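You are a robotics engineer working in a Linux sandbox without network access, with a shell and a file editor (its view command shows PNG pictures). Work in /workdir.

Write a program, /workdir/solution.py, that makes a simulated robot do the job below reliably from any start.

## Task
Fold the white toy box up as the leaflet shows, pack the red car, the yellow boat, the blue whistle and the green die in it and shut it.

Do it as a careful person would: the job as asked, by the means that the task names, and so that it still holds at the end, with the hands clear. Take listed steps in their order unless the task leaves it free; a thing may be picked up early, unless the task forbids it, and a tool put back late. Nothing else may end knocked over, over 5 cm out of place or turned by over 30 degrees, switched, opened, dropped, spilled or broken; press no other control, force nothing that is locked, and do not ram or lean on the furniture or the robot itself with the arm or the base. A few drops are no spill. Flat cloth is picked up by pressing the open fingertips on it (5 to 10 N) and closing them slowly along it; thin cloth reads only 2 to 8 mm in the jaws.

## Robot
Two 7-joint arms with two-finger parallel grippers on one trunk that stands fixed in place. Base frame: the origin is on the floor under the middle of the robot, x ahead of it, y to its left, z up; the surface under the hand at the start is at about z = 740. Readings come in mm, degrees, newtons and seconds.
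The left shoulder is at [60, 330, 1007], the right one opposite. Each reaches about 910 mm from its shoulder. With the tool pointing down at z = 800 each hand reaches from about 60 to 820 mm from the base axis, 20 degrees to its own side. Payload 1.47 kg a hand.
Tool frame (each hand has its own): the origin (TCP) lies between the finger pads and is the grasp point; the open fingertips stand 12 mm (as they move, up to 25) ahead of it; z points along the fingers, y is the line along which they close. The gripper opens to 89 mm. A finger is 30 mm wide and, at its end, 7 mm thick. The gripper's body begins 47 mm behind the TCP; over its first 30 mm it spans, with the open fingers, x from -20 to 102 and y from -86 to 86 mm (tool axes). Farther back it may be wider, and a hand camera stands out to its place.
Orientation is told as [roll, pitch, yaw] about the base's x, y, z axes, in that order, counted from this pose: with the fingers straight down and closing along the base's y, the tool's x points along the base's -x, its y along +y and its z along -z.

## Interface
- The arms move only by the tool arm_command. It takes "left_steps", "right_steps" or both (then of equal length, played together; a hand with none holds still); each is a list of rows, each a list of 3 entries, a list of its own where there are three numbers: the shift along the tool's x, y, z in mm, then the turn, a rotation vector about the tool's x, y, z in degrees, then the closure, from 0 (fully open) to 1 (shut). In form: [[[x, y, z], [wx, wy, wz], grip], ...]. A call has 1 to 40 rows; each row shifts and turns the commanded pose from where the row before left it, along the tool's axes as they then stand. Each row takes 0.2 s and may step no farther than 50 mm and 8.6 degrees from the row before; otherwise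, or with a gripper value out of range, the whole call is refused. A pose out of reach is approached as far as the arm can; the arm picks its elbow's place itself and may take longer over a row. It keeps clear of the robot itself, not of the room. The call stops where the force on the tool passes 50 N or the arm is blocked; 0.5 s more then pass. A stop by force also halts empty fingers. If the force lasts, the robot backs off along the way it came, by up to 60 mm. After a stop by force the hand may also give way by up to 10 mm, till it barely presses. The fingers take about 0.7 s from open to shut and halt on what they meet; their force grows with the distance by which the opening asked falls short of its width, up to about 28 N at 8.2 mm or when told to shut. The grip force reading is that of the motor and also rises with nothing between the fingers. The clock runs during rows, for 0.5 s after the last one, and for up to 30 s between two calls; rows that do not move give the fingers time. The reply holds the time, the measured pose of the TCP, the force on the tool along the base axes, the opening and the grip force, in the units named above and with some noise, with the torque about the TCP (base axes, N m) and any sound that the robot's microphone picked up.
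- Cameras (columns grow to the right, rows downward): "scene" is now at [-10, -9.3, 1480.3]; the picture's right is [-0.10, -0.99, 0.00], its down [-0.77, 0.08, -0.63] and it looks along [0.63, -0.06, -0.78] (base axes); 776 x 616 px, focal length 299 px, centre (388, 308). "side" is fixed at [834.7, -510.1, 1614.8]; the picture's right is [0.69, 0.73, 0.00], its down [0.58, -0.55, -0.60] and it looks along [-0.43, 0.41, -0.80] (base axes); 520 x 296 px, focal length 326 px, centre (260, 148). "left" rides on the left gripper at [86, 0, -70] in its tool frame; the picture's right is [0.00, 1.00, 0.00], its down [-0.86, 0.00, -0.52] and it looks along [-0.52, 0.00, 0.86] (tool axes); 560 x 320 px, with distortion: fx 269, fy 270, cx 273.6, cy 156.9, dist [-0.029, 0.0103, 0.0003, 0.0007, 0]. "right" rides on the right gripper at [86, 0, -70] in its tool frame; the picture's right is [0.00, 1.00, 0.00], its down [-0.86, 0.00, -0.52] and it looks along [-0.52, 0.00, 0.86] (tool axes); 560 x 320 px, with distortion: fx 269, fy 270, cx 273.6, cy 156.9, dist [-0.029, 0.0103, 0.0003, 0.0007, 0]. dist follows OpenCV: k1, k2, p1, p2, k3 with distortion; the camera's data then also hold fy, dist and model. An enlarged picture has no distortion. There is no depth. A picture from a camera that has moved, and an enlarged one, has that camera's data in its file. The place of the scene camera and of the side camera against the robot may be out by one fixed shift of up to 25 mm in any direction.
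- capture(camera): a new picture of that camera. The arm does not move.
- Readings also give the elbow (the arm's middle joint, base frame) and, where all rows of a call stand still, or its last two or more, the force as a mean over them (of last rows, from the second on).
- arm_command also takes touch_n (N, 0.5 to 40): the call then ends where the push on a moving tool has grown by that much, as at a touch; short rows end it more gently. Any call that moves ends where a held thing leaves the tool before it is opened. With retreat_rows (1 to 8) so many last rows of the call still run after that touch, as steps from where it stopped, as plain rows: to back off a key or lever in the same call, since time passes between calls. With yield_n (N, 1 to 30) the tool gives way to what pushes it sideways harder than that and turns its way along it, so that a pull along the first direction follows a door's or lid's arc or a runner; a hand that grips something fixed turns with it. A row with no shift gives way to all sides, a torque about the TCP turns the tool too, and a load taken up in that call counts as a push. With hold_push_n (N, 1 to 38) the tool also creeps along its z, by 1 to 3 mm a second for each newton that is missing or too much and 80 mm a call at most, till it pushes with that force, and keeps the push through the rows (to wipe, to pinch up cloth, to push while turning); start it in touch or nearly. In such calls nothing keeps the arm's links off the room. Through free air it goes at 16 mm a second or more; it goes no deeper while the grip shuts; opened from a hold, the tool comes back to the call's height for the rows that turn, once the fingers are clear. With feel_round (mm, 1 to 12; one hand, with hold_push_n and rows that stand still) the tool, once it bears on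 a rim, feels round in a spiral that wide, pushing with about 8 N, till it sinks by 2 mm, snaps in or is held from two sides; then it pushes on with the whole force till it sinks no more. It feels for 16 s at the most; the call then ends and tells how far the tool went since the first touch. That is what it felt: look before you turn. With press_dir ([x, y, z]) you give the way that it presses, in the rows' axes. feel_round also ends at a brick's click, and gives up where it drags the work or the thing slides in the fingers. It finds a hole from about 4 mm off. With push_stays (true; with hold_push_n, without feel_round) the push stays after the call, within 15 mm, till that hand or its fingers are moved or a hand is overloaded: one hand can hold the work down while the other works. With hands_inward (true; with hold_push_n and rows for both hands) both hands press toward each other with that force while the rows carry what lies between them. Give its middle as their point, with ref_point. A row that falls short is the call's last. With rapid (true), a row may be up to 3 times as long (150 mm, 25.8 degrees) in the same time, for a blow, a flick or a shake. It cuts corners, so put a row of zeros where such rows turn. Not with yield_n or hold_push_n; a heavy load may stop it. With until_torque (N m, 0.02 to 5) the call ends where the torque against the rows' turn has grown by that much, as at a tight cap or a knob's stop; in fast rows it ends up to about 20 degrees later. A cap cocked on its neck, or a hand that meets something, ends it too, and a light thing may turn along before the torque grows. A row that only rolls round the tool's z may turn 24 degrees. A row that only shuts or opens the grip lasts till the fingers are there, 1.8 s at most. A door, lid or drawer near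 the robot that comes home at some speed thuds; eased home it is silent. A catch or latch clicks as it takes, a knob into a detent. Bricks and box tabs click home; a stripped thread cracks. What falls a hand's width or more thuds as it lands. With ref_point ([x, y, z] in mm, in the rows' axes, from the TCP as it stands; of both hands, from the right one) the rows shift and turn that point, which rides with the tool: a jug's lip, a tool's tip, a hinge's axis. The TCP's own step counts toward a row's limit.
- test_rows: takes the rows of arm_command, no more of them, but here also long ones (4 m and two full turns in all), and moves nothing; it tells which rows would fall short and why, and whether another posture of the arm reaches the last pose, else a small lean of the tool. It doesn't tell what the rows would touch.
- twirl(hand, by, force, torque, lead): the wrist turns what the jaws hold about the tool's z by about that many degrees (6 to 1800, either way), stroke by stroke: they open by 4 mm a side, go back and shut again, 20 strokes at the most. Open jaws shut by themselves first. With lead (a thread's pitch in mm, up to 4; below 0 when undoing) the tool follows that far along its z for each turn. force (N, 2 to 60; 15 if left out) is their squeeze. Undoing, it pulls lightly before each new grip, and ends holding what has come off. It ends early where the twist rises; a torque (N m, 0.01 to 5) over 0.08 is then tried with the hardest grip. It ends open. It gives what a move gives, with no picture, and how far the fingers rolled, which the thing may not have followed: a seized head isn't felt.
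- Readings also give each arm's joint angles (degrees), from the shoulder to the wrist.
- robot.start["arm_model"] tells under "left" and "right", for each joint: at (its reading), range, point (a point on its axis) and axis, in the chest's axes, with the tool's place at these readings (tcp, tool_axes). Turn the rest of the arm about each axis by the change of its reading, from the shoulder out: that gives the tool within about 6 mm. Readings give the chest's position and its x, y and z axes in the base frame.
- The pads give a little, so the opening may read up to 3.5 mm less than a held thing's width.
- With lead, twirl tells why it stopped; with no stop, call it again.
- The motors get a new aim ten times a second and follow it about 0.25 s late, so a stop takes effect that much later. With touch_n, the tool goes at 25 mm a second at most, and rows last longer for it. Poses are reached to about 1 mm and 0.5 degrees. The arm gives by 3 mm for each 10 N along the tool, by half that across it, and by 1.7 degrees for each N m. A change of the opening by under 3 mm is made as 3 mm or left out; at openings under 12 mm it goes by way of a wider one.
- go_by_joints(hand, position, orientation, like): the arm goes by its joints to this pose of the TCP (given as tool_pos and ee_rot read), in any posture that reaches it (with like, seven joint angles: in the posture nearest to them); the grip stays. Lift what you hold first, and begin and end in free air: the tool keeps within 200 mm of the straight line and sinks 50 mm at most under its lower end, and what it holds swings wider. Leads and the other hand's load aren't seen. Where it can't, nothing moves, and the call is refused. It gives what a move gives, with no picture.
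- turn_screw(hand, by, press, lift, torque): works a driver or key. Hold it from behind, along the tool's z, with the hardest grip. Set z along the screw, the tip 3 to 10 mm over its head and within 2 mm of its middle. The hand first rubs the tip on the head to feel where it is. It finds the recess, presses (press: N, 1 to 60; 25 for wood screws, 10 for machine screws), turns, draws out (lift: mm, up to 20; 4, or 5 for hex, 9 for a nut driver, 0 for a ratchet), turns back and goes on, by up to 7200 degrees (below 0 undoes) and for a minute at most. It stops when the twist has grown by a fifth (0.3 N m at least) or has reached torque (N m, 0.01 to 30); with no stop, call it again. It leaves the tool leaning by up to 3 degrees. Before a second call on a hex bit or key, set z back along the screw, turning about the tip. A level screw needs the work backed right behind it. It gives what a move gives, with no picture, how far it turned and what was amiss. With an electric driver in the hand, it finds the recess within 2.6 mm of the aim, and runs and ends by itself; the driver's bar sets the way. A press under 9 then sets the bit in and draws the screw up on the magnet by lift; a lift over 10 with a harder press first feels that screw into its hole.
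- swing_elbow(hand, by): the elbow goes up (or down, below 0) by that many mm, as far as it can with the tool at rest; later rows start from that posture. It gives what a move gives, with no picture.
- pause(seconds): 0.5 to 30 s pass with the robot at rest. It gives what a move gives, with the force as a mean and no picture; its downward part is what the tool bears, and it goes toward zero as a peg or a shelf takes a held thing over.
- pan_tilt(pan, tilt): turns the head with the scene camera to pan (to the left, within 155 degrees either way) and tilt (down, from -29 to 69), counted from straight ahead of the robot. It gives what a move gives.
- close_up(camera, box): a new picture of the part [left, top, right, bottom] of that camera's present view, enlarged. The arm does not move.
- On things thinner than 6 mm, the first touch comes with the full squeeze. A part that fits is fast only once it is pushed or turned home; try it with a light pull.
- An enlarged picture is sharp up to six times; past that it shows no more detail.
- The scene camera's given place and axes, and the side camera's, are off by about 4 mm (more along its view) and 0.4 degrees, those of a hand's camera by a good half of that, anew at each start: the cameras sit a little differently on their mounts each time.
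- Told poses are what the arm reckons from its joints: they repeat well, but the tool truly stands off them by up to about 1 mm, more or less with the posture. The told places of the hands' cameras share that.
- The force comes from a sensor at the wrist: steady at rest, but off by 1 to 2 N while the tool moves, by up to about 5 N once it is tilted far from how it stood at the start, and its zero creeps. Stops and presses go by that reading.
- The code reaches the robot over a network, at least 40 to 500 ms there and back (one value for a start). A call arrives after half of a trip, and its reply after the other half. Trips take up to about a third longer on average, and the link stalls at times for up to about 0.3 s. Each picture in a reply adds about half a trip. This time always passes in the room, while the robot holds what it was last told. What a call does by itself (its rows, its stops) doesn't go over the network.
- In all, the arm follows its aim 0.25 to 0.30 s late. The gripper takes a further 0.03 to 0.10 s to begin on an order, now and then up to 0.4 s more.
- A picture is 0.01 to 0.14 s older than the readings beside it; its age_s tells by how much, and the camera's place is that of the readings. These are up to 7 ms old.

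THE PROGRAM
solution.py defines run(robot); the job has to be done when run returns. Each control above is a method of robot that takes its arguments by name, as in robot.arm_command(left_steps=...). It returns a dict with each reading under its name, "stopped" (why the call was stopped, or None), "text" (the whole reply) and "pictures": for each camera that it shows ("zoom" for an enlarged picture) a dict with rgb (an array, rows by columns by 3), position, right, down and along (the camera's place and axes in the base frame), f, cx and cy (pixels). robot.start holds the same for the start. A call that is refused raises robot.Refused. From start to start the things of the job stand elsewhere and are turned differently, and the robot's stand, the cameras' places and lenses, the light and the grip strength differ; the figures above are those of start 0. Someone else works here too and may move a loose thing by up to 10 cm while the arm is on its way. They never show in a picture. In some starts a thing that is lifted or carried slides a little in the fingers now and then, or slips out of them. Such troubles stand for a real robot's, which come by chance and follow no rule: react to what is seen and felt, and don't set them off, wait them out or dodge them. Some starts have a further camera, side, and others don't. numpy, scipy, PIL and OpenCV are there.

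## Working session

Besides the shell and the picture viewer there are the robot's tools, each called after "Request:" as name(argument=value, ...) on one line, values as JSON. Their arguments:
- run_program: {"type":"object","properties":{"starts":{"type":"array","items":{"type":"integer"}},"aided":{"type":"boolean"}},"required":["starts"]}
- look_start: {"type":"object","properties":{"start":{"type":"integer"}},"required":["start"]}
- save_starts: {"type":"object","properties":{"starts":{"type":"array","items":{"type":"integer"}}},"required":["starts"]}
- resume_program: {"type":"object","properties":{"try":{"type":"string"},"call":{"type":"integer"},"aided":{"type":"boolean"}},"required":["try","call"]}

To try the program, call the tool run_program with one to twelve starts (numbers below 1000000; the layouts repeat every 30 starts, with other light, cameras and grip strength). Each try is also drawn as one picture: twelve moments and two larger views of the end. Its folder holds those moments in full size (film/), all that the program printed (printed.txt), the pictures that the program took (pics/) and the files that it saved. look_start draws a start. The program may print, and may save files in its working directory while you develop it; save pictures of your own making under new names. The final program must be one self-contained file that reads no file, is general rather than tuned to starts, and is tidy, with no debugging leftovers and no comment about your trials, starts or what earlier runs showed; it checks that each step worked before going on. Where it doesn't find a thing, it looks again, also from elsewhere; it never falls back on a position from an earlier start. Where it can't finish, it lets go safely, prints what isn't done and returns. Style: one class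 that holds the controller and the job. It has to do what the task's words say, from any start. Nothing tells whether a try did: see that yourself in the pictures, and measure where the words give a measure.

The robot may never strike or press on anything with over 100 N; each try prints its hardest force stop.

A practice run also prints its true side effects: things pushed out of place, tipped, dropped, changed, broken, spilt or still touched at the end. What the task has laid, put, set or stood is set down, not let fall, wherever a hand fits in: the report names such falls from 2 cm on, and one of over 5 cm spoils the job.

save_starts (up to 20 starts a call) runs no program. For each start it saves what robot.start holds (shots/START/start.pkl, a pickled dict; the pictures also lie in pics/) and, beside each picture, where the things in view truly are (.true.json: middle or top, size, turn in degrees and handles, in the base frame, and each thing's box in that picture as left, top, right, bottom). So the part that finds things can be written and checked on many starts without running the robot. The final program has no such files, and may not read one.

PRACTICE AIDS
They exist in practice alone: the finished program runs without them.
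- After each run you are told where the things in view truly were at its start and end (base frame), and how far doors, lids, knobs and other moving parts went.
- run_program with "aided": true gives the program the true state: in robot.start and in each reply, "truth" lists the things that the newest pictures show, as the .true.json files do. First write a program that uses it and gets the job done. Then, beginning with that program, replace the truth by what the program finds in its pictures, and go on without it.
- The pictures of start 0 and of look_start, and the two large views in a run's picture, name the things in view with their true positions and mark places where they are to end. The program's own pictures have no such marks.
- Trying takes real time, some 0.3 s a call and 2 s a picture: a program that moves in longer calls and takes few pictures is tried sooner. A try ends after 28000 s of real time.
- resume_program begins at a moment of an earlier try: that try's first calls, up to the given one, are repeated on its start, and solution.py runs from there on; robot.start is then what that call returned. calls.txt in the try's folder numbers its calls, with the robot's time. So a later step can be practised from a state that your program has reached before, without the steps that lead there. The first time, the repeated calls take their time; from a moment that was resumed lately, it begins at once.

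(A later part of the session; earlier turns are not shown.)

View /workdir/dev/r.png

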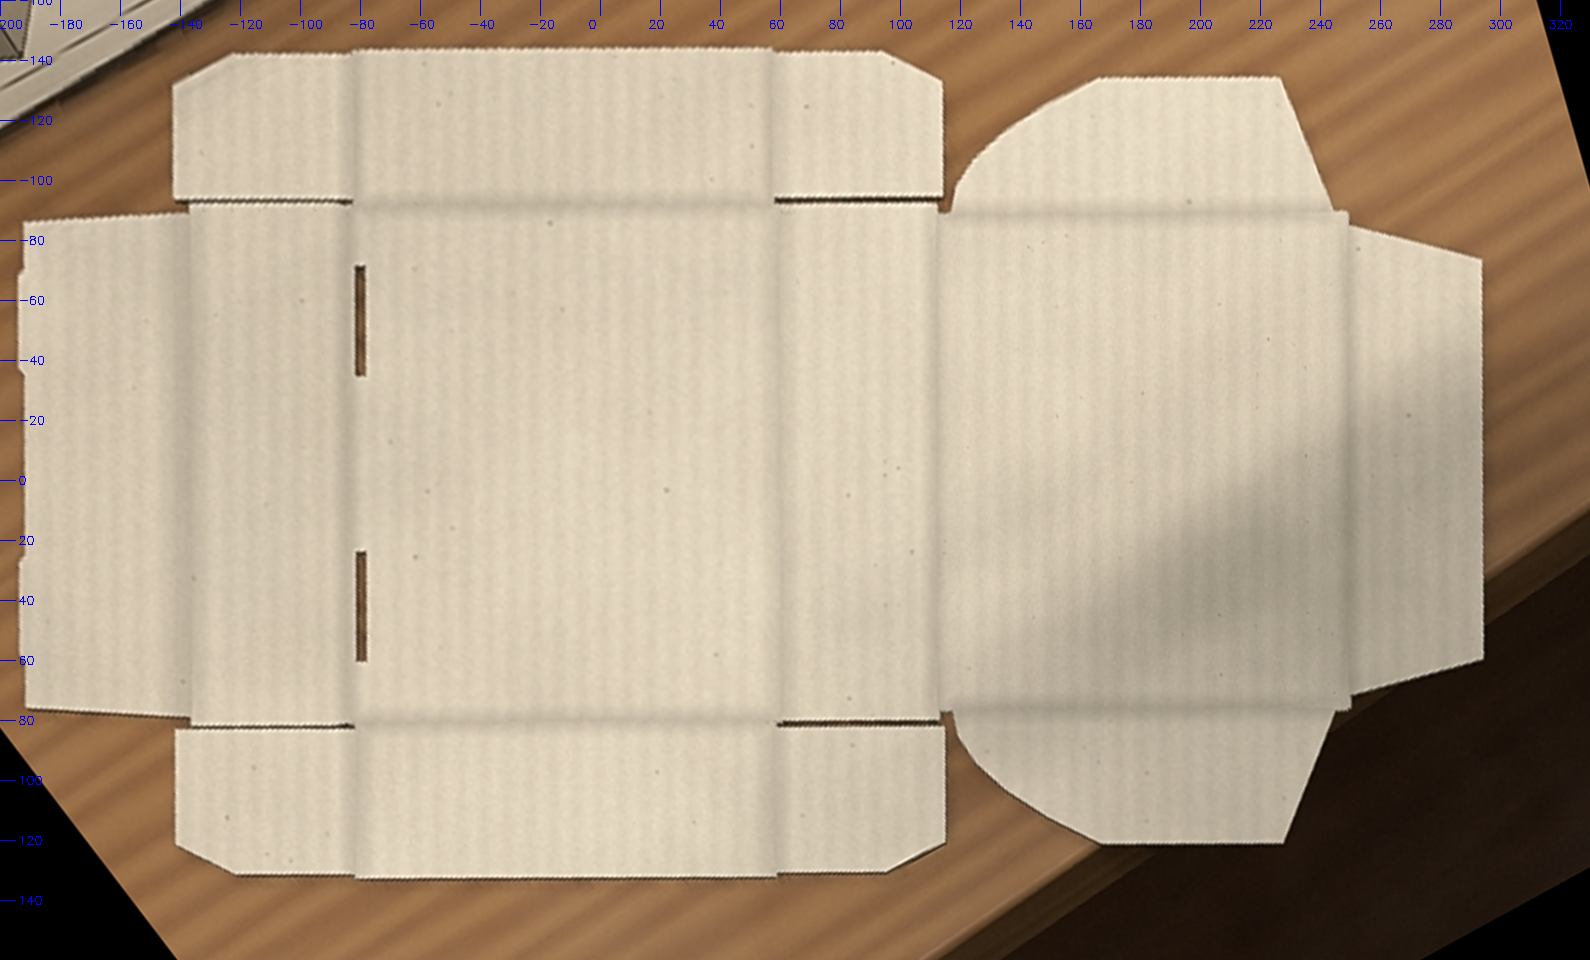

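```bash
cd /workdir; ls; ls dev; wc -l dev/job.py dev/aid.py; cat dev/job.py
```

```text
__pycache__
dev
last.sh
mk.sh
mk2.sh
pics
runs
shots
solution.py
start0
a.png
aid.py
all.png
b.png
job.py
kin.py
leaf.png
lib.py
m.png
m1.png
mont.py
r.png
rect.py
top.py
top1.py
tops.py
  473 dev/job.py
   69 dev/aid.py
  542 total
import cv2
import numpy as np
from scipy.spatial.transform import Rotation

UP = np.array([0.0, 0.0, 1.0])
HANDS = ("left", "right")
OPEN = 89.0
FINGER = 15.0
PRY = 11.5
SHOULDER = {"left": np.array([60.0, 330.0, 1007.0]), "right": np.array([60.0, -330.0, 1007.0])}


def unit(v):
    v = np.asarray(v, float)
    return v / np.linalg.norm(v)


def turn(axis, degrees):
    return Rotation.from_rotvec(unit(axis) * np.radians(degrees)).as_matrix()


def cos(degrees):
    return np.cos(np.radians(degrees))


def sin(degrees):
    return np.sin(np.radians(degrees))


def heading(v):
    return np.degrees(np.arctan2(v[1], v[0]))


def tool_frame(camera, toward=None, lean=0.0):
    """Fingers down, hand camera on the side `camera`, wrist leaning `toward`."""
    x = unit([camera[0], camera[1], 0.0])
    frame = np.column_stack([x, np.cross(-UP, x), -UP])
    return frame if not lean else turn(np.cross(UP, toward), lean) @ frame


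def tip_reach(width):
    """How far the fingertips stand ahead of the TCP at this opening."""
    return np.sqrt(55.0 ** 2 - (width / 2 - 8.2) ** 2) - 30.8


class Trouble(Exception):
    """A step did not work."""


class Job:
    def __init__(self, robot):
        self.robot = robot
        self.state = dict(robot.start)
        self.table = 740.0
        self.pressed = {}
        self.aim = {h: self.pose(h) for h in HANDS}
        self.width = {h: float(np.clip(self.state[h + "_gripper_width"], 0, OPEN)) for h in HANDS}

    # ------------------------------------------------------------ motion
    def call(self, control, **arguments):
        reply = getattr(self.robot, control)(**arguments)
        self.state.update(reply)
        return reply

    def pose(self, hand):
        angles = Rotation.from_euler("xyz", self.state[hand + "_ee_rot"], degrees=True)
        return np.array(self.state[hand + "_tool_pos"], float), angles.as_matrix() @ np.diag([-1.0, 1.0, -1.0])

    def force(self, hand):
        return np.array(self.state[hand + "_force"], float)

    def tip(self, hand):
        place, frame = self.pose(hand)
        return place + frame[:, 2] * tip_reach(self.state[hand + "_gripper_width"])

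    def split(self, hand, frame):
        """A tool frame as (lean vector, heading of the camera), clear of the wrist's dead angle."""
        axis = np.cross(-UP, frame[:, 2])
        size = np.linalg.norm(axis)
        lean = axis / max(size, 1e-9) * np.arctan2(size, -frame[2, 2])
        azimuth = heading(Rotation.from_rotvec(-lean).apply(frame[:, 0]))
        dead = 160.0 if hand == "left" else 200.0
        return np.r_[lean, (azimuth - dead) % 360 + dead - 360]

    def rows(self, hand, way, speed):
        """Rows through waypoints (fingertip place, frame, opening), and where they end."""
        (place, frame), width = self.aim[hand], self.width[hand]
        rows = []
        for goal, goal_frame, goal_width in way:
            start, start_width = place + frame[:, 2] * tip_reach(width), width
            a, b = self.split(hand, frame), self.split(hand, goal_frame)
            swing = np.degrees(np.linalg.norm(b[:3] - a[:3])) + abs(b[3] - a[3])
            count = int(np.ceil(max(np.linalg.norm(goal - start) / (0.2 * speed), abs(goal_width - width) / (0.2 * speed),
                                    swing / min(8.0, 0.2 * speed), 1.0)))
            for share in np.arange(1, count + 1) / count:
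                c = a + (b - a) * share
                new_frame = Rotation.from_rotvec(c[:3]).as_matrix() @ tool_frame([cos(c[3]), sin(c[3])])
                width = start_width + (goal_width - start_width) * share
                new_place = start + (goal - start) * share - new_frame[:, 2] * tip_reach(width)
                rows.append([(frame.T @ (new_place - place)).tolist(),
                             Rotation.from_matrix(frame.T @ new_frame).as_rotvec(degrees=True).tolist(),
                             float(np.clip(1 - width / OPEN, 0, 1))])
                place, frame = new_place, new_frame
        return rows, (place, frame), width

    def move(self, hand, *way, speed=200.0, loose=8.0, **options):
        rows, end, width = self.rows(hand, way, speed)
        for i in range(0, len(rows), 40):
            reply = self.call("arm_command", **{hand + "_steps": rows[i:i + 40]}, **options)
            if reply["stopped"]:
                break
        self.width[hand] = width
        miss = np.linalg.norm(self.pose(hand)[0] - end[0])
        self.aim[hand] = end
        if reply["stopped"] or miss > loose or "hold_push_n" in options:
            self.aim[hand] = self.pose(hand)
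            if "hold_push_n" not in options and "touch_n" not in options:
                raise Trouble("the %s hand did not get there: %s" % (hand, reply["stopped"] or "%.0f mm short" % miss))
        return reply

    def aimed(self, hand):
        place, frame = self.aim[hand]
        return place + frame[:, 2] * tip_reach(self.width[hand]), frame, self.width[hand]

    def shift(self, hand, by, **options):
        tip, frame, width = self.aimed(hand)
        return self.move(hand, (tip + by, frame, width), **options)

    def settle(self, hand):
        """Take the measured pose of an unloaded hand as its aim."""
        self.aim[hand] = self.pose(hand)

    def jaws(self, hand, width):
        self.width[hand] = width
        self.call("arm_command", **{hand + "_steps": [[[0, 0, 0], [0, 0, 0], 1 - width / OPEN]]})
        return self.state[hand + "_gripper_width"]

    def push(self, hand, direction, newtons, steps, **options):
        """Force-controlled push along `direction` while the tool makes these steps."""
        frame = self.aim[hand][1]
        grip = 1 - self.width[hand] / OPEN
        rows = [[(frame.T @ step).tolist(), [0, 0, 0], grip] for step in steps]
        reply = self.call("arm_command", **{hand + "_steps": rows}, hold_push_n=newtons,
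                          press_dir=(frame.T @ direction).tolist(), **options)
        self.aim[hand] = (self.pose(hand)[0], frame)
        return reply

    def travel(self, hand, goal, frame, width, height=100.0):
        """Up, across and down to a fingertip place."""
        tip, now, opening = self.aimed(hand)
        level = self.table + height
        if np.linalg.norm((goal - tip)[:2]) < 8 and np.allclose(frame, now, atol=0.03):
            return self.move(hand, (goal, frame, width))
        way = [(np.r_[tip[:2], level], now, opening)] if tip[2] < level - 3 else []
        way.append((np.r_[goal[:2], max(level, goal[2])], frame, width))
        if goal[2] < level - 3:
            way.append((goal, frame, width))
        self.tuck_elbow(hand)
        self.move(hand, *way)

    def elbow_out(self, hand):
        """How far the elbow stands outside the upright plane through shoulder and wrist."""
        place, frame = self.pose(hand)
        normal = unit(np.cross(UP, place - 250 * frame[:, 2] - SHOULDER[hand]))
        return (np.array(self.state[hand + "_elbow"]) - SHOULDER[hand]) @ normal * (1 if hand == "left" else -1)

    def tuck_elbow(self, hand):
        if abs(self.elbow_out(hand)) > 50:
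            self.call("swing_elbow", hand=hand, by=150)
            self.settle(hand)

    def wait(self, seconds):
        self.call("pause", seconds=seconds)

    # ------------------------------------------------------------ box frame
    def set_box(self, centre, along):
        """`along` points from the front wall to the lid; `across` away from the robot."""
        self.centre = np.r_[centre[:2], self.table]
        self.along = unit(np.r_[along[:2], 0.0])
        across = np.cross(self.along, UP)
        self.across = across if across[0] > 0 else -across
        self.front_hand, self.lid_hand = HANDS if self.along[1] < 0 else HANDS[::-1]

    def at(self, a, b, z=0.0):
        return self.centre + a * self.across + b * self.along + z * UP

    def outward(self, hand):
        return self.along if hand == self.lid_hand else -self.along

    def stand_by(self, hand):
        side = 1.0 if hand == "left" else -1.0
        self.travel(hand, np.array([self.centre[0] - 60, side * 290, self.table + 170]),
                    tool_frame([1, 0]), self.width[hand], 130)

    # ------------------------------------------------------------ folding moves
    def yielding(self, hand, place):
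        """The shift of the aim that adds one newton of downward push, and no sideways one."""
        arm = place - SHOULDER[hand]
        reach = np.linalg.norm(arm[:2])
        return -UP * 0.15 + 1.5e-6 * reach * (arm[2] * np.r_[arm[:2], 0] / reach - reach * UP)

    def press(self, hand, newtons):
        """Press straight down from just above a surface; returns the shift of the aim."""
        idle, tip = self.force(hand)[2], self.aimed(hand)[0]
        step = self.yielding(hand, tip)
        self.move(hand, (tip - 3 * UP, *self.aimed(hand)[1:]),
                  (tip - 3 * UP + step * newtons, *self.aimed(hand)[1:]), speed=30, loose=45)
        for _ in range(2):
            missing = newtons - (self.force(hand)[2] - idle)
            if abs(missing) > 2 + 0.05 * newtons:
                self.shift(hand, step * np.clip(missing, -12, 12), speed=30, loose=45)
        return self.aimed(hand)[0] - tip

    def hold_down(self, hand, a, b, lean=25.0, newtons=36.0, camera=None):
        frame = tool_frame(self.across if camera is None else camera, self.outward(hand), lean)
        self.travel(hand, self.at(a, b, 5 + 7 * sin(lean)), frame, 0.0)
        self.pressed[hand] = self.press(hand, newtons)

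    def let_up(self, hand):
        tip, frame, width = self.aimed(hand)
        tip = tip - self.pressed.pop(hand)
        self.move(hand, (tip, frame, width), (tip + 10 * UP, frame, width), speed=60)

    def lift_edge(self, hand, edge, inward, length, frame):
        """Push on the free edge of a lying panel and rise with it, so that it buckles up to about 43 degrees."""
        start = edge - inward * (FINGER + 4) + 3 * UP
        for _ in range(6):
            self.travel(hand, start, frame, 0.0)
            idle = self.force(hand)
            self.press(hand, 3)
            self.push(hand, inward, PRY, [np.zeros(3)] * 9)
            if self.ride_up(hand, inward, length, idle):
                return
            print("slipped")
            self.settle(hand)
            self.move(hand, (np.r_[start[:2], self.tip(hand)[2] + 4] - inward * 3, frame, 0.0), speed=80)
        raise Trouble("a panel keeps slipping off the finger")

    def ride_up(self, hand, inward, length, idle):
        """Follow the arc of a panel's edge with a steady push. False if the edge slips off."""
        ground = self.tip(hand)[2]
        while True:
            force, height = self.force(hand) - idle, max(self.tip(hand)[2] - ground, 0)
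            if height > 0.62 * length:
                return -force @ inward > 1.5
            if -force @ inward < 2:
                return False
            heights = height + (np.linspace(0, min(9, 0.68 * length - height), 5) if height > 1 else np.array([0, 2.5]))
            runs = np.sqrt(length ** 2 - height ** 2) - np.sqrt(length ** 2 - heights ** 2)
            firmer = np.clip(0.3 * (PRY * (1 - height / length) + force @ inward), -1.5, 1.5) + (0.2 * force[2] * inward[0] if height <= 1 else 0)
            tip, frame, width = self.aimed(hand)
            self.move(hand, *[(tip + (z - height) * UP + (run + firmer) * inward, frame, width)
                              for z, run in zip(heights[1:], runs[1:])], speed=30, loose=40)

    def pry(self, hand, crease, inward, length, camera):
        """Raise a flat panel past upright. Returns the felt crease."""
        frame = tool_frame(camera)
        self.lift_edge(hand, crease - inward * length, inward, length, frame)
        tip = self.tip(hand)
        angle = np.degrees(np.arcsin(min((tip[2] - self.table) / length, 1)))
        hinge = np.r_[(tip + inward * (FINGER + length * cos(angle)))[:2], self.table]
        self.move(hand, *[(hinge - inward * (FINGER + length * cos(t)) + UP * (length * sin(t) - 4), frame, 0.0)
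                          for t in (58, 70, 82, 94, 104)], speed=50, loose=15)
        self.move(hand, (hinge - inward * (0.45 * length + FINGER) + UP * (length - 8), frame, 0.0),
                  (hinge - inward * (length + FINGER) + UP * 0.65 * length, frame, 0.0), speed=100, loose=15)
        self.settle(hand)
        return hinge

    def overfold(self, hand, hinge, inward, length, camera, angle, seconds):
        """Sweep a raised panel over to `angle` and hold it there, so that it stays upright."""
        frame = tool_frame(camera)
        radius = length - 12

        def touching(t, r):
            return hinge - inward * (r * cos(t) + sin(t) + FINGER) + UP * (1 + r * sin(t) - cos(t)), frame, 0.0

        start = (hinge - inward * (length + FINGER) + UP * 0.35 * length, frame, 0.0)
        arc = [(hinge - inward * (FINGER + 7) + UP * (radius - 12), frame, 0.0), touching(115, radius - 7)]
        arc += [touching(t, radius) for t in np.linspace(132, angle, 3)]
        self.move(hand, start, *arc, speed=60, loose=15)
        self.wait(seconds)
        self.move(hand, *arc[-2::-1], start, speed=80)

    def fold_panel(self, hand, crease, inward, length, camera, angle, seconds=8):
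        hinge = self.pry(hand, crease, inward, length, camera)
        self.overfold(hand, hinge, inward, length, camera, angle, seconds)

    def fold_side(self, side):
        worker, holder = self.front_hand, self.lid_hand
        self.locate()
        self.hold_down(holder, -side * 50, 40)
        self.fold_panel(worker, self.at(side * 86, -20), -side * self.across, 52.3, self.across, 152)
        self.shift(worker, 80 * UP)
        self.let_up(holder)

    def move_box(self, centre):
        """Take the blank by its near side wall and slide it square to the robot."""
        hand = self.front_hand
        self.locate()
        lean = -4.0
        grasp = self.at(-86 - 20 * sin(lean), 0, 21)
        frame = tool_frame(self.outward(hand), -self.across, lean)
        self.travel(hand, grasp, frame, 36.0)
        self.jaws(hand, 0.0)
        goal_along = np.array([0, np.sign(self.along[1]), 0])
        twist = (heading(goal_along) - heading(self.along) + 180) % 360 - 180
        tip = self.aimed(hand)[0]
        way = []
        for share in np.linspace(0, 1, 6)[1:]:
            spin = turn(UP, twist * share)
            middle = self.centre + (np.r_[centre, self.table] - self.centre) * share
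            way.append((middle + spin @ (tip - self.centre), spin @ frame, 0.0))
        self.move(hand, *way, speed=60)
        self.jaws(hand, 36.0)
        self.shift(hand, 80 * UP)

    def fold_ear(self, hand, side, end):
        """Sweep an ear in about its upright crease and hold it there."""
        frame = tool_frame(self.across)

        def touching(t):
            a, b = 86 - 38 * sin(t) + 16 * cos(t), 69.7 + 38 * cos(t) + 16 * sin(t)
            return self.at(side * a, end * b, 14), frame, 0.0

        self.travel(hand, *touching(-34))
        self.move(hand, *[touching(t) for t in np.linspace(0, 153, 11)], speed=70)
        self.wait(8)
        self.move(hand, *[touching(t) for t in (125, 105, 85, 62)], speed=100)
        self.shift(hand, 60 * UP)

    def fold_ears(self, end):
        holder = self.front_hand if end > 0 else self.lid_hand
        worker = self.lid_hand if end > 0 else self.front_hand
        self.locate()
        self.stand_by(worker)
        self.hold_down(holder, 0, -end * 45, lean=20, newtons=12)
        for side in (-1, 1):
            self.fold_ear(worker, side, end)
        self.let_up(holder)

    def front_point(self, out, z):
        return self.at(0, -72 - out, z)

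    def raise_front(self):
        """Stand the inner wall up, pinch it and carry it over the front crease, which raises the front wall."""
        hand = self.front_hand
        self.fold_panel(hand, self.front_point(54, 0), self.along, 54, -self.along, 140, 2)
        frame = tool_frame(self.across)
        self.travel(hand, self.front_point(58, 26), frame, 44.0)
        self.move(hand, (self.front_point(55, 26), frame, 0.0), speed=60)
        self.move(hand, *[(self.front_point(55 * cos(t), 23 + 55.5 * sin(t)), frame, 0.0) for t in range(10, 91, 10)], speed=40, loose=15)
        self.wait(5)
        self.move(hand, *[(self.front_point(55 * cos(t), 23 + 55.5 * sin(t)), frame, 0.0) for t in (80, 70, 60)], speed=60, loose=15)
        self.jaws(hand, 40.0)
        self.shift(hand, 45 * UP)

    def roll_over(self):
        hand = self.front_hand

        def straddle(out, z, lean, width):
            frame = tool_frame(self.across, -self.along, lean)
            gap = frame[:, 1] * np.sign(frame[:, 1] @ -self.along)
            return self.front_point(out, z) + gap * width / 2, frame, width

        self.travel(hand, *straddle(75, 72, 0, 40), height=115)
        self.move(hand, *[straddle(*p) for p in [(10, 72, 15, 40), (-15, 68, 25, 40), (-30, 60, 25, 38), (-32, 52, 22, 37),
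                                                 (-31, 38, 10, 34), (-29, 22, 0, 31)]], speed=40)
        self.let_up(self.lid_hand)
        self.stand_by(self.lid_hand)
        self.insist(hand, straddle(-10, 16, 0, 14), speed=30)

    def insist(self, hand, goal, **options):
        """Go on to the goal although the card slides out from between the pads on the way."""
        for _ in range(4):
            try:
                return self.move(hand, goal, **options)
            except Trouble:
                if "left the tool" not in (self.state["stopped"] or ""):
                    raise

    def lock_front(self):
        """With the double wall between the fingers, press on its top with the palm till the tabs click home."""
        hand = self.front_hand
        frame = tool_frame(self.across, -self.across, 45)
        self.insist(hand, (self.at(25, -69.5, 32), frame, 14.0), speed=50)
        self.insist(hand, (self.at(25, -69.5, 21), frame, 14.0), speed=30, loose=15)
        heard = ""
        for width, newtons in [(5, 12), (5, 36), (9, 38), (16, 4), (0, 4), (4, 20), (7, 38), (10, 38)]:
            self.width[hand] = width
            heard += str(self.push(hand, -UP, newtons, [np.zeros(3)] * 14).get("heard"))
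            if heard.count("click") >= 2:
                break
        self.width[hand] = 22.0
        self.push(hand, -UP, 30, [np.zeros(3)] * 8)
        self.shift(hand, 70 * UP, loose=40)

    def fold_front(self):
        self.locate()
        self.stand_by(self.front_hand)
        self.hold_down(self.lid_hand, 0, 48)
        self.raise_front()
        self.roll_over()
        self.lock_front()

    def fold_lid_flaps(self):
        worker, holder = self.lid_hand, self.front_hand
        self.locate()
        self.stand_by(worker)
        self.hold_down(holder, 0, 160, lean=20)
        self.fold_panel(worker, self.at(0, 261.1), -self.along, 44.4, self.along, 150)
        self.shift(worker, 80 * UP)
        self.let_up(holder)
        for side in (-1, 1):
            self.fold_wing(side)

    def fold_wing(self, side):
        worker, holder = self.lid_hand, self.front_hand
        self.locate()
        self.hold_down(holder, -side * 45, 168, lean=20)
        self.fold_panel(worker, self.at(side * 82.5, 212), -side * self.across, 45, self.across, 148)
        self.shift(worker, 80 * UP)
        self.let_up(holder)

    def raise_lid(self):
        """Pinch the near wing and swing lid and back wall up about the back crease."""
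        worker, holder = self.lid_hand, self.front_hand
        self.locate()
        self.stand_by(worker)
        self.hold_down(holder, 35, 20, lean=15, newtons=12)

        def swung(t, width, back=0.0):
            spin = turn(np.cross(self.along, UP), t)
            frame = spin @ tool_frame(self.along, self.along, 35)
            return self.at(-82.5, 72, 1) + spin @ (self.along * 126 + UP * 17) - back * frame[:, 2], frame, width

        self.travel(worker, *swung(0, 30.0, 45))
        self.move(worker, swung(0, 30.0), speed=80)
        self.jaws(worker, 0.0)
        self.move(worker, *[swung(t, 0.0) for t in range(10, 51, 10)], speed=60, loose=15)
        self.wait(3)
        self.move(worker, *[swung(t, 0.0) for t in (40, 30)], speed=60, loose=15)
        self.jaws(worker, 24.0)
        self.move(worker, swung(30, 24.0, 70))
        self.behind_lid()
        self.move(worker, *[self.pushing_lid(t) for t in range(20, 91, 10)], speed=70)
        self.wait(4)
        self.move(worker, *[self.pushing_lid(t) for t in (80, 70, 60, 50, 40)], speed=100)
        self.let_up(holder)

    def pushing_lid(self, t, radius=112.0):
        """Pose of the finger behind the lid when that has swung t degrees from flat; 180 is shut."""
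        lean = min(20.0, (180 - t) / 2)
        frame = tool_frame(self.along, self.along, lean)
        out, normal = self.along * cos(t) + UP * sin(t), self.along * sin(t) - UP * cos(t)
        hinge = self.at(0, 72, 0.8) + 52.1 * (out if t < 90 else UP)
        if t < 70:
            corner = hinge + 137 * out + (137 - radius) * frame[:, 2]
        else:
            corner = hinge + radius * out
        return corner + 0.8 * normal + FINGER * frame[:, 0] - 20 * self.across, frame, 0.0

    def behind_lid(self):
        tip, frame, width = self.pushing_lid(20)
        self.travel(self.lid_hand, tip + 25 * self.along, frame, width, height=220)

    def shut(self):
        worker, holder = self.lid_hand, self.front_hand
        self.locate()
        frame = tool_frame(-self.along, -self.along, 20)
        self.travel(holder, self.at(20, -64, 59) + FINGER * frame[:, 0], frame, 0.0)
        self.pressed[holder] = self.press(holder, 20)
        for t in list(range(20, 141, 15)) + list(range(146, 171, 6)):
            self.move(worker, self.pushing_lid(t), speed=70)
```

```bash
cd /workdir; cat dev/aid.py; cat mk2.sh; cat last.sh; cat dev/rect.py; cat dev/lib.py
```

```text
np.set_printoptions(precision=1, suppress=True, linewidth=220)
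SHORT={'right side':'Rs','left side':'Ls','front wall':'fw','wall top':'top','inner wall':'in','back wall':'bw','lid':'lid','lid flap':'flap','left lid wing':'Lw','right lid wing':'Rw','left front ear':'Lfe','right front ear':'Rfe','left back ear':'Lbe','right back ear':'Rbe'}
class Aid(Job):
    verbose=True
    def __init__(s,robot):
        s.T={}; s.fresh={}; s.n=0; s.shown={}; s.cams=dict(robot.start.get('pictures') or {})
        super().__init__(robot); s.note(robot.start)
        for h in HANDS:
            if s.width[h]<3: s.width[h]=0.
    def note(s,r):
        for t in r.get('truth') or []:
            k=t['name'].replace('white toy box ',''); s.T[k]=t; s.fresh[k]=s.n
    def call(s,control,**a):
        r=super().call(control,**a); s.n+=1; s.note(r)
        extra=[(k,str(r[k])[:120]) for k in r if k not in ('stopped','text','truth','pictures','clock','chest position','chest axes','head pan, tilt') and not k.startswith(('left_','right_')) and 'joints allow' not in k and not k.startswith('stop')]
        if s.verbose or extra or (r.get('stopped') and 'touch_n' not in a):
            hs=[h for h in HANDS if h+'_steps' in a or a.get('hand')==h]
            txt=''
            for h in hs:
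                t=s.tip(h)
                if hasattr(s,'centre'): t=np.array([(t-s.centre)@v for v in (s.across,s.along,UP)])
                txt+=' %s%s w%.0f e%.0f'%(h[0],t,s.state[h+'_gripper_width'],abs(s.state[h+'_elbow'][1]))
            ch={SHORT[k]:t['now'] for k,t in s.T.items() if 'now' in t and abs(t['now']-s.shown.get(k,0))>.9}
            for k,t in s.T.items():
                if 'now' in t and SHORT[k] in ch: s.shown[k]=t['now']
            b=s.T.get('white toy box'); bt=''
            if b and (b['centre'],b['yaw'],b['tilt'])!=s.shown.get('box'): s.shown['box']=(b['centre'],b['yaw'],b['tilt']); bt='box%s %.0f/%.0f'%(np.array(b['centre']).astype(int),b['yaw'],b['tilt'])
            if control not in('capture','close_up') or ch or bt:
                print('%d %.0fs%s%s L%s R%s'%(s.n,s.state['clock'],'' if control=='arm_command' else ' '+control,txt,s.force('left').round().astype(int),s.force('right').round().astype(int)),' '.join('%s=%.0f'%kv for kv in ch.items()),bt,(r.get('stopped') or '')[:70],extra or '')
        return r
    def angles(s):
        print('ANGLES',' '.join('%s=%.1f'%(SHORT[k],s.T[k]['now']) for k in SHORT if k in s.T))
    def cap(s,cam='scene'):
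        s.cams[cam]=s.call('capture',camera=cam)['pictures'][cam]
    def zoom(s,P=None,size=420,cam='scene'):
        P=s.at(0,30,30) if P is None else P
        if cam not in s.cams or cam in HANDS: s.cap(cam)
        c=s.cams[cam]
        d=np.asarray(P,float)-c['position']; z=d@np.array(c['along'])
        u=c['cx']+c['f']*(d@np.array(c['right']))/z; v=c['cy']+c['f']*(d@np.array(c['down']))/z
        H,W=c['rgb'].shape[:2]; w=c['f']*size/z/2; hh=w*H/W
        u=np.clip(u,w,W-w); v=np.clip(v,hh,H-hh)
        s.call('close_up',camera=cam,box=[int(u-w),int(v-hh),int(u+w),int(v+hh)])
    def locate(s):
        if 'white toy box' not in s.T: s.cap()
        b=s.T['white toy box']; yaw=b['yaw']
        ax=[t['axis'] for k,t in s.T.items() if k in('front wall','back wall') and s.fresh[k]==s.fresh['white toy box']]
        s.set_box(np.array(b['centre']),np.array([-sin(yaw),cos(yaw),0]))
    def unwind(s):
        for h,y in (('left',260),('right',-260)):
            s.call('go_by_joints',hand=h,position=[430.,y,1000.],orientation=[0,0,180.],like=[10.,5,0,100,0,75,15])
            s.settle(h); print(s.state[h+'_joint angles'])


def staged(robot,body):
    """dev: log to a file so that the reply stays short"""
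    import contextlib,traceback
    with open('log.txt','w') as f, contextlib.redirect_stdout(f):
        j=Aid(robot)
        try: body(j)
        except Exception:
            print(traceback.format_exc()[-500:])
            try: j.zoom()
            except Exception: pass
        j.angles()
    print(''.join(open('log.txt').readlines()[-2:]))
def run(robot): staged(robot,body)
#!/bin/bash
cat /workdir/dev/job.py /workdir/dev/aid.py - > /workdir/solution.py
python3 -m py_compile /workdir/solution.py
#!/bin/bash
# last.sh [from] [to]: printed output of the newest run
d=$(ls -d /workdir/runs/* | tail -1); date +%T; echo $d; sed -n "${1:-1},${2:-400}p" $d/log.txt | cut -c1-230
import json, numpy as np, cv2, sys
def load(path):
    c=json.load(open(path+'.json')); c['rgb']=cv2.imread(path+'.png')[:,:,::-1].copy(); return c
def project(c,P):
    d=np.asarray(P,float)-np.array(c['position'])
    z=d@np.array(c['along']); x=d@np.array(c['right'])/z; y=d@np.array(c['down'])/z
    if c.get('dist') is not None:
        k1,k2,p1,p2,k3=c['dist']; r2=x*x+y*y; g=1+k1*r2+k2*r2*r2+k3*r2**3
        x,y=x*g+2*p1*x*y+p2*(r2+2*x*x), y*g+p1*(r2+2*y*y)+2*p2*x*y
    return np.stack([c['f']*x+c['cx'], c.get('fy',c['f'])*y+c['cy']],-1)
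if __name__=='__main__':
    c=load('runs/002_start0/pics/006_zoom')
    a=np.radians(145.6); R=np.array([[np.cos(a),-np.sin(a),0],[np.sin(a),np.cos(a),0],[0,0,1]])
    s=3
    ys=np.arange(-200,330,1/s); xs=np.arange(-160,160,1/s)
    Y,X=np.meshgrid(ys,xs)
    P=np.stack([X,Y,0*X],-1)@R.T+[565,-50,742]
    uv=project(c,P).astype(np.float32)
    im=cv2.remap(c['rgb'],uv[...,0]-.5,uv[...,1]-.5,cv2.INTER_CUBIC)
    for y in range(-200,330,20):
        cv2.line(im,((y+200)*s,0),((y+200)*s,15),(0,0,255),1); cv2.putText(im,str(y),((y+200)*s-12,28),0,.4,(0,0,255))
    for x in range(-160,160,20):
        cv2.line(im,(0,(x+160)*s),(15,(x+160)*s),(0,0,255),1); cv2.putText(im,str(x),(18,(x+160)*s+4),0,.4,(0,0,255))
    cv2.imwrite('dev/r.png',im[:,:,::-1])
import numpy as np, cv2, time
from scipy.spatial.transform import Rotation as Rot
np.set_printoptions(precision=1, suppress=True, linewidth=200)
R0=np.diag([-1.,1.,-1.])
def unit(v):
    v=np.asarray(v,float); return v/np.linalg.norm(v)
def rot(axis,deg): return Rot.from_rotvec(unit(axis)*np.radians(deg)).as_matrix()
def frame(z,y):
    z=unit(z); y=np.asarray(y,float); y=unit(y-z*(y@z)); return np.stack([np.cross(y,z),y,z],1)
def framex(z,x):
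    z=unit(z); x=np.asarray(x,float); x=unit(x-z*(x@z)); return np.stack([x,np.cross(z,x),z],1)
class Dev:
    def __init__(s,robot):
        s.r=robot; s.cams=dict(robot.start.get('pictures',{})); s.last=dict(robot.start); s.T={}; s.fresh={}; s.take(robot.start)
        s.cmd={h:s.pose(h) for h in ('left','right')}
        s.grip={h:float(np.clip(1-s.last[h+'_gripper_width']/89,0,1)) for h in ('left','right')}
        for h in s.grip:
            if s.grip[h]>.95: s.grip[h]=1.
            if s.grip[h]<.02: s.grip[h]=0.
    def take(s,r):
        s.last.update(r)
        for t in r.get('truth',[]) or []: k=t['name'].replace('white toy box ',''); s.T[k]=t; s.fresh[k]=s.last['clock']
        return r
    def pose(s,h):
        return np.array(s.last[h+'_tool_pos'],float), Rot.from_euler('xyz',s.last[h+'_ee_rot'],degrees=True).as_matrix()@R0
    def rows(s,h,way,step=40,turn=8):
        p,R=s.cmd[h]; out=[]; g=s.grip[h]
        for w in way:
            q=p if w[0] is None else np.asarray(w[0],float); Q=R if len(w)<2 or w[1] is None else w[1]
            g1=w[2] if len(w)>2 and w[2] is not None else g
            rv=Rot.from_matrix(R.T@Q).as_rotvec()
            n=max(1,int(np.ceil(max(np.linalg.norm(q-p)/step,np.degrees(np.linalg.norm(rv))/turn)-1e-6)))
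            if len(w)>3: n=max(n,w[3])
            d=(q-p)/n; dR=Rot.from_rotvec(rv/n).as_matrix()
            for i in range(n):
                out.append([(R.T@d).tolist(),np.degrees(rv/n).tolist(),float(g+(g1-g)*(i+1)/n) if len(w)>3 else float(g1)]); R=R@dR
            p=q; g=g1
        return out,(p,R),g
    def move(s,left=None,right=None,step=40,turn=8,quiet=False,**kw):
        a={}; end={}
        for h,w in (('left',left),('right',right)):
            if w is not None:
                a[h],end[h],s.grip[h]=s.rows(h,w,step,turn)
        n=max(len(v) for v in a.values())
        for h in a: a[h]+=[[[0,0,0],[0,0,0],s.grip[h]]]*(n-len(a[h]))
        for i in range(0,n,40):
            r=s.take(s.r.arm_command(**{h+'_steps':a[h][i:i+40] for h in a},**kw))
            if r['stopped']: break
        for h in a:
            s.cmd[h]=s.pose(h) if (r['stopped'] or any(k.startswith(h+' hand out of reach') for k in r) or np.linalg.norm(s.pose(h)[0]-end[h][0])>8 or 'hold_push_n' in kw or 'yield_n' in kw) else end[h]
        if not quiet or r['stopped'] or any('reach' in k or 'leant' in k for k in r):
            extra=[k for k in r if k not in ('stopped','text','truth','pictures','clock','chest position','chest axes','head pan, tilt') and not k.startswith(('left_','right_')) and 'joints allow' not in k and not k.startswith('stop')]
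            print('t=%.1f'%r['clock'],' '.join('%s p%s err%s F%s w%.1f'%(h[0],s.pose(h)[0],s.pose(h)[0]-end[h][0],np.array(r[h+'_force']),r[h+'_gripper_width']) for h in a),' '.join('| %s F%s'%(h[0],np.array(r[h+'_force'])) for h in ('left','right') if h not in a),(r['stopped'] or '')[:90],[(k,r[k]) for k in extra] or '')
        return r
    def go(s,h,*way,**kw): return s.move(**{h:list(way)},**kw)
    def joints(s,h,p,R,**kw):
        e=Rot.from_matrix(R@R0.T).as_euler('xyz',degrees=True)
        r=s.take(s.r.go_by_joints(hand=h,position=list(map(float,p)),orientation=e.tolist(),**kw)); s.cmd[h]=s.pose(h)
        print('joints',h,s.pose(h)[0],np.array(r[h+'_joint angles']),r['stopped'] or '')
        return r
    def posture(s,h,p,R):
        import pickle
        if not hasattr(s,'arm'):
            s.arm={k:Arm(MODEL[k]) for k in MODEL}
        a=s.arm[h]; best=None
        for j7 in (-120,0,120):
          for j5 in (-60,0,60):
            q0=np.array([25,15,0,100,j5,60,j7],float)
            pull=np.array([25,15,0,100,0,60,0.])
            q,e=a.ik(p,R,q0,pull)
            c=e*100+np.sum((np.abs(q-a.rng.mean(1))/(np.diff(a.rng)[:,0]/2))**4)+abs(q[2])/90+(5 if q[5]<5 else 0)
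            if best is None or c<best[0]: best=(c,q,e)
        return best[1]
    def fly(s,h,p,R):
        q=s.posture(h,p,R); print('like',q)
        return s.joints(h,p,R,like=q.tolist())
    def cap(s,cam='scene'): return s.take(s.r.capture(camera=cam))
    def zoom(s,P,size=300,cam='scene'):
        c=s.cams.get(cam)
        if c is None or cam in('left','right'): c=s.cams[cam]=s.cap(cam)['pictures'][cam]
        d=np.asarray(P,float)-c['position']; z=d@np.array(c['along'])
        u=c['cx']+c['f']*(d@np.array(c['right']))/z; v=c['cy']+c['f']*(d@np.array(c['down']))/z
        H,W=c['rgb'].shape[:2]; w=c['f']*size/z/2; hh=w*H/W
        u=np.clip(u,w,W-w); v=np.clip(v,hh,H-hh)
        return s.take(s.r.close_up(camera=cam,box=[int(u-w),int(v-hh),int(u+w),int(v+hh)]))
    def angles(s):
        print('   ',{k:t['now'] for k,t in s.T.items() if 'now' in t and abs(t['now'])>1.5}, s.T['white toy box']['centre'],s.T['white toy box']['yaw'],s.T['white toy box']['tilt'])
    def box(s):
        b=s.T['white toy box']; s.B=rot([0,0,1],b['yaw']); s.c=np.array(b['centre'],float); s.c[2]=740
        L={'back wall':(0,72),'front wall':(0,-72),'left side':(-86,0),'right side':(86,0)}
        A=[(0,0)]+[L[k] for k in L if k in s.T and s.fresh.get(k)==s.fresh['white toy box']]; W=[b['centre'][:2]]+[s.T[k]['pivot'][:2] for k in L if k in s.T and s.fresh.get(k)==s.fresh['white toy box']]
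        A=np.array(A,float); W=np.array(W,float)
        s.c[:2]=(W-A@s.B[:2,:2].T).mean(0)
    def P(s,x,y,z): return s.c+s.B@np.array([x,y,z],float)
    def V(s,x,y,z): return s.B@np.array([x,y,z],float)
class Arm:
    def __init__(s,m,chest=(0,0,1007.)):
        s.at=np.array(m['at']); s.rng=np.array(m['range']); s.pt=np.array(m['point'])+chest
        s.ax=np.array([unit(a) for a in m['axis']]); s.tcp=np.array(m['tcp'])+chest
        u,_,vt=np.linalg.svd(np.array(m['tool_axes']).T); s.R=u@vt
    def fk(s,q):
        R=np.eye(3); t=np.zeros(3); P=[]; A=[]
        M=Rot.from_rotvec(s.ax*np.radians(q-s.at)[:,None]).as_matrix()
        for i in range(7):
            P.append(R@s.pt[i]+t); A.append(R@s.ax[i])
            t=t+R@(s.pt[i]-M[i]@s.pt[i]); R=R@M[i]
        return R@s.tcp+t,R@s.R,np.array(P),np.array(A)
    def ik(s,p,R,q0,pull=None,n=60):
        q=np.array(q0,float)
        for it in range(n):
            c,C,P,A=s.fk(q)
            e=np.r_[p-c,200*Rot.from_matrix(R@C.T).as_rotvec()]
            J=np.vstack([np.cross(A,c-P).T,200*A.T])
            Ji=J.T@np.linalg.inv(J@J.T+100*np.eye(6))
            dq=Ji@e
            if pull is not None and it<n-8:
                dq+=(np.eye(7)-np.linalg.pinv(J)@J)@np.radians(pull-q)*.3
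            elif np.abs(e).max()<.05: break
            dq*=min(1,.3/max(np.abs(dq).max(),1e-9))
            q=np.clip(q+np.degrees(dq),s.rng[:,0]+2,s.rng[:,1]-2)
        return q,np.abs(e).max()
MODEL={'left': {'at': [25.67, -12.48, -18.23, 121.11, -4.2, 70.88, -170.83], 'range': [[-175.0, 175.0], [-116.0, 118.0], [-175.0, 175.0], [-3.0, 181.0], [-175.0, 175.0], [-95.0, 178.0], [-175.0, 175.0]], 'point': [[60.0, 330.0, 0.0], [60.0, 330.0, 0.0], [2.9, 357.4, 286.1], [53.9, 351.1, 296.9], [399.2, 300.9, 257.3], [399.2, 300.9, 257.3], [474.1, 288.9, 160.2]], 'axis': [[0.0, 0.0, -1.0], [0.4332, 0.9013, 0.0], [0.1948, -0.0936, -0.9764], [0.1361, 0.9884, -0.0676], [-0.9323, 0.1509, 0.3287], [0.1603, 0.9871, 0.0015], [0.0011, -0.0017, 1.0]], 'slides': [False, False, False, False, False, False, False], 'tcp': [474.0, 289.1, 10.4], 'tool_axes': [[-1.0, 0.001, 0.0011], [0.001, 1.0, 0.0017], [-0.0011, 0.0017, -1.0]]}, 'right': {'at': [98.88, -41.1, -57.69, 113.19, -33.81, 91.59, -132.11], 'range': [[-175.0, 175.0], [-116.0, 118.0], [-175.0, 175.0], [-3.0, 181.0], [-175.0, 175.0], [-95.0, 178.0], [-175.0, 175.0]], 'point': [[60.0, -330.0, 0.0], [60.0, -330.0, 0.0], [89.7, -520.3, 220.8], [130.3, -492.6, 239.2], [390.8, -268.8, 312.6], [390.8, -268.8, 312.6], [441.7, -212.6, 215.5]], 'axis': [[0.0, 0.0, 1.0], [-0.988, -0.1543, 0.0], [0.1014, -0.6495, 0.7535], [-0.6263, 0.5468, 0.5556], [0.6705, 0.7415, 0.0262], [-0.7417, 0.6707, -0.0008], [-0.0005, -0.0017, -1.0]], 'slides': [False, False, False, False, False, False, False], 'tcp': [441.6, -212.8, 65.7], 'tool_axes': [[-1.0, 0.0003, 0.0005], [0.0003, 1.0, -0.0017], [-0.0005, -0.0017, -1.0]]}}
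Z=np.array([0,0,1.])
```

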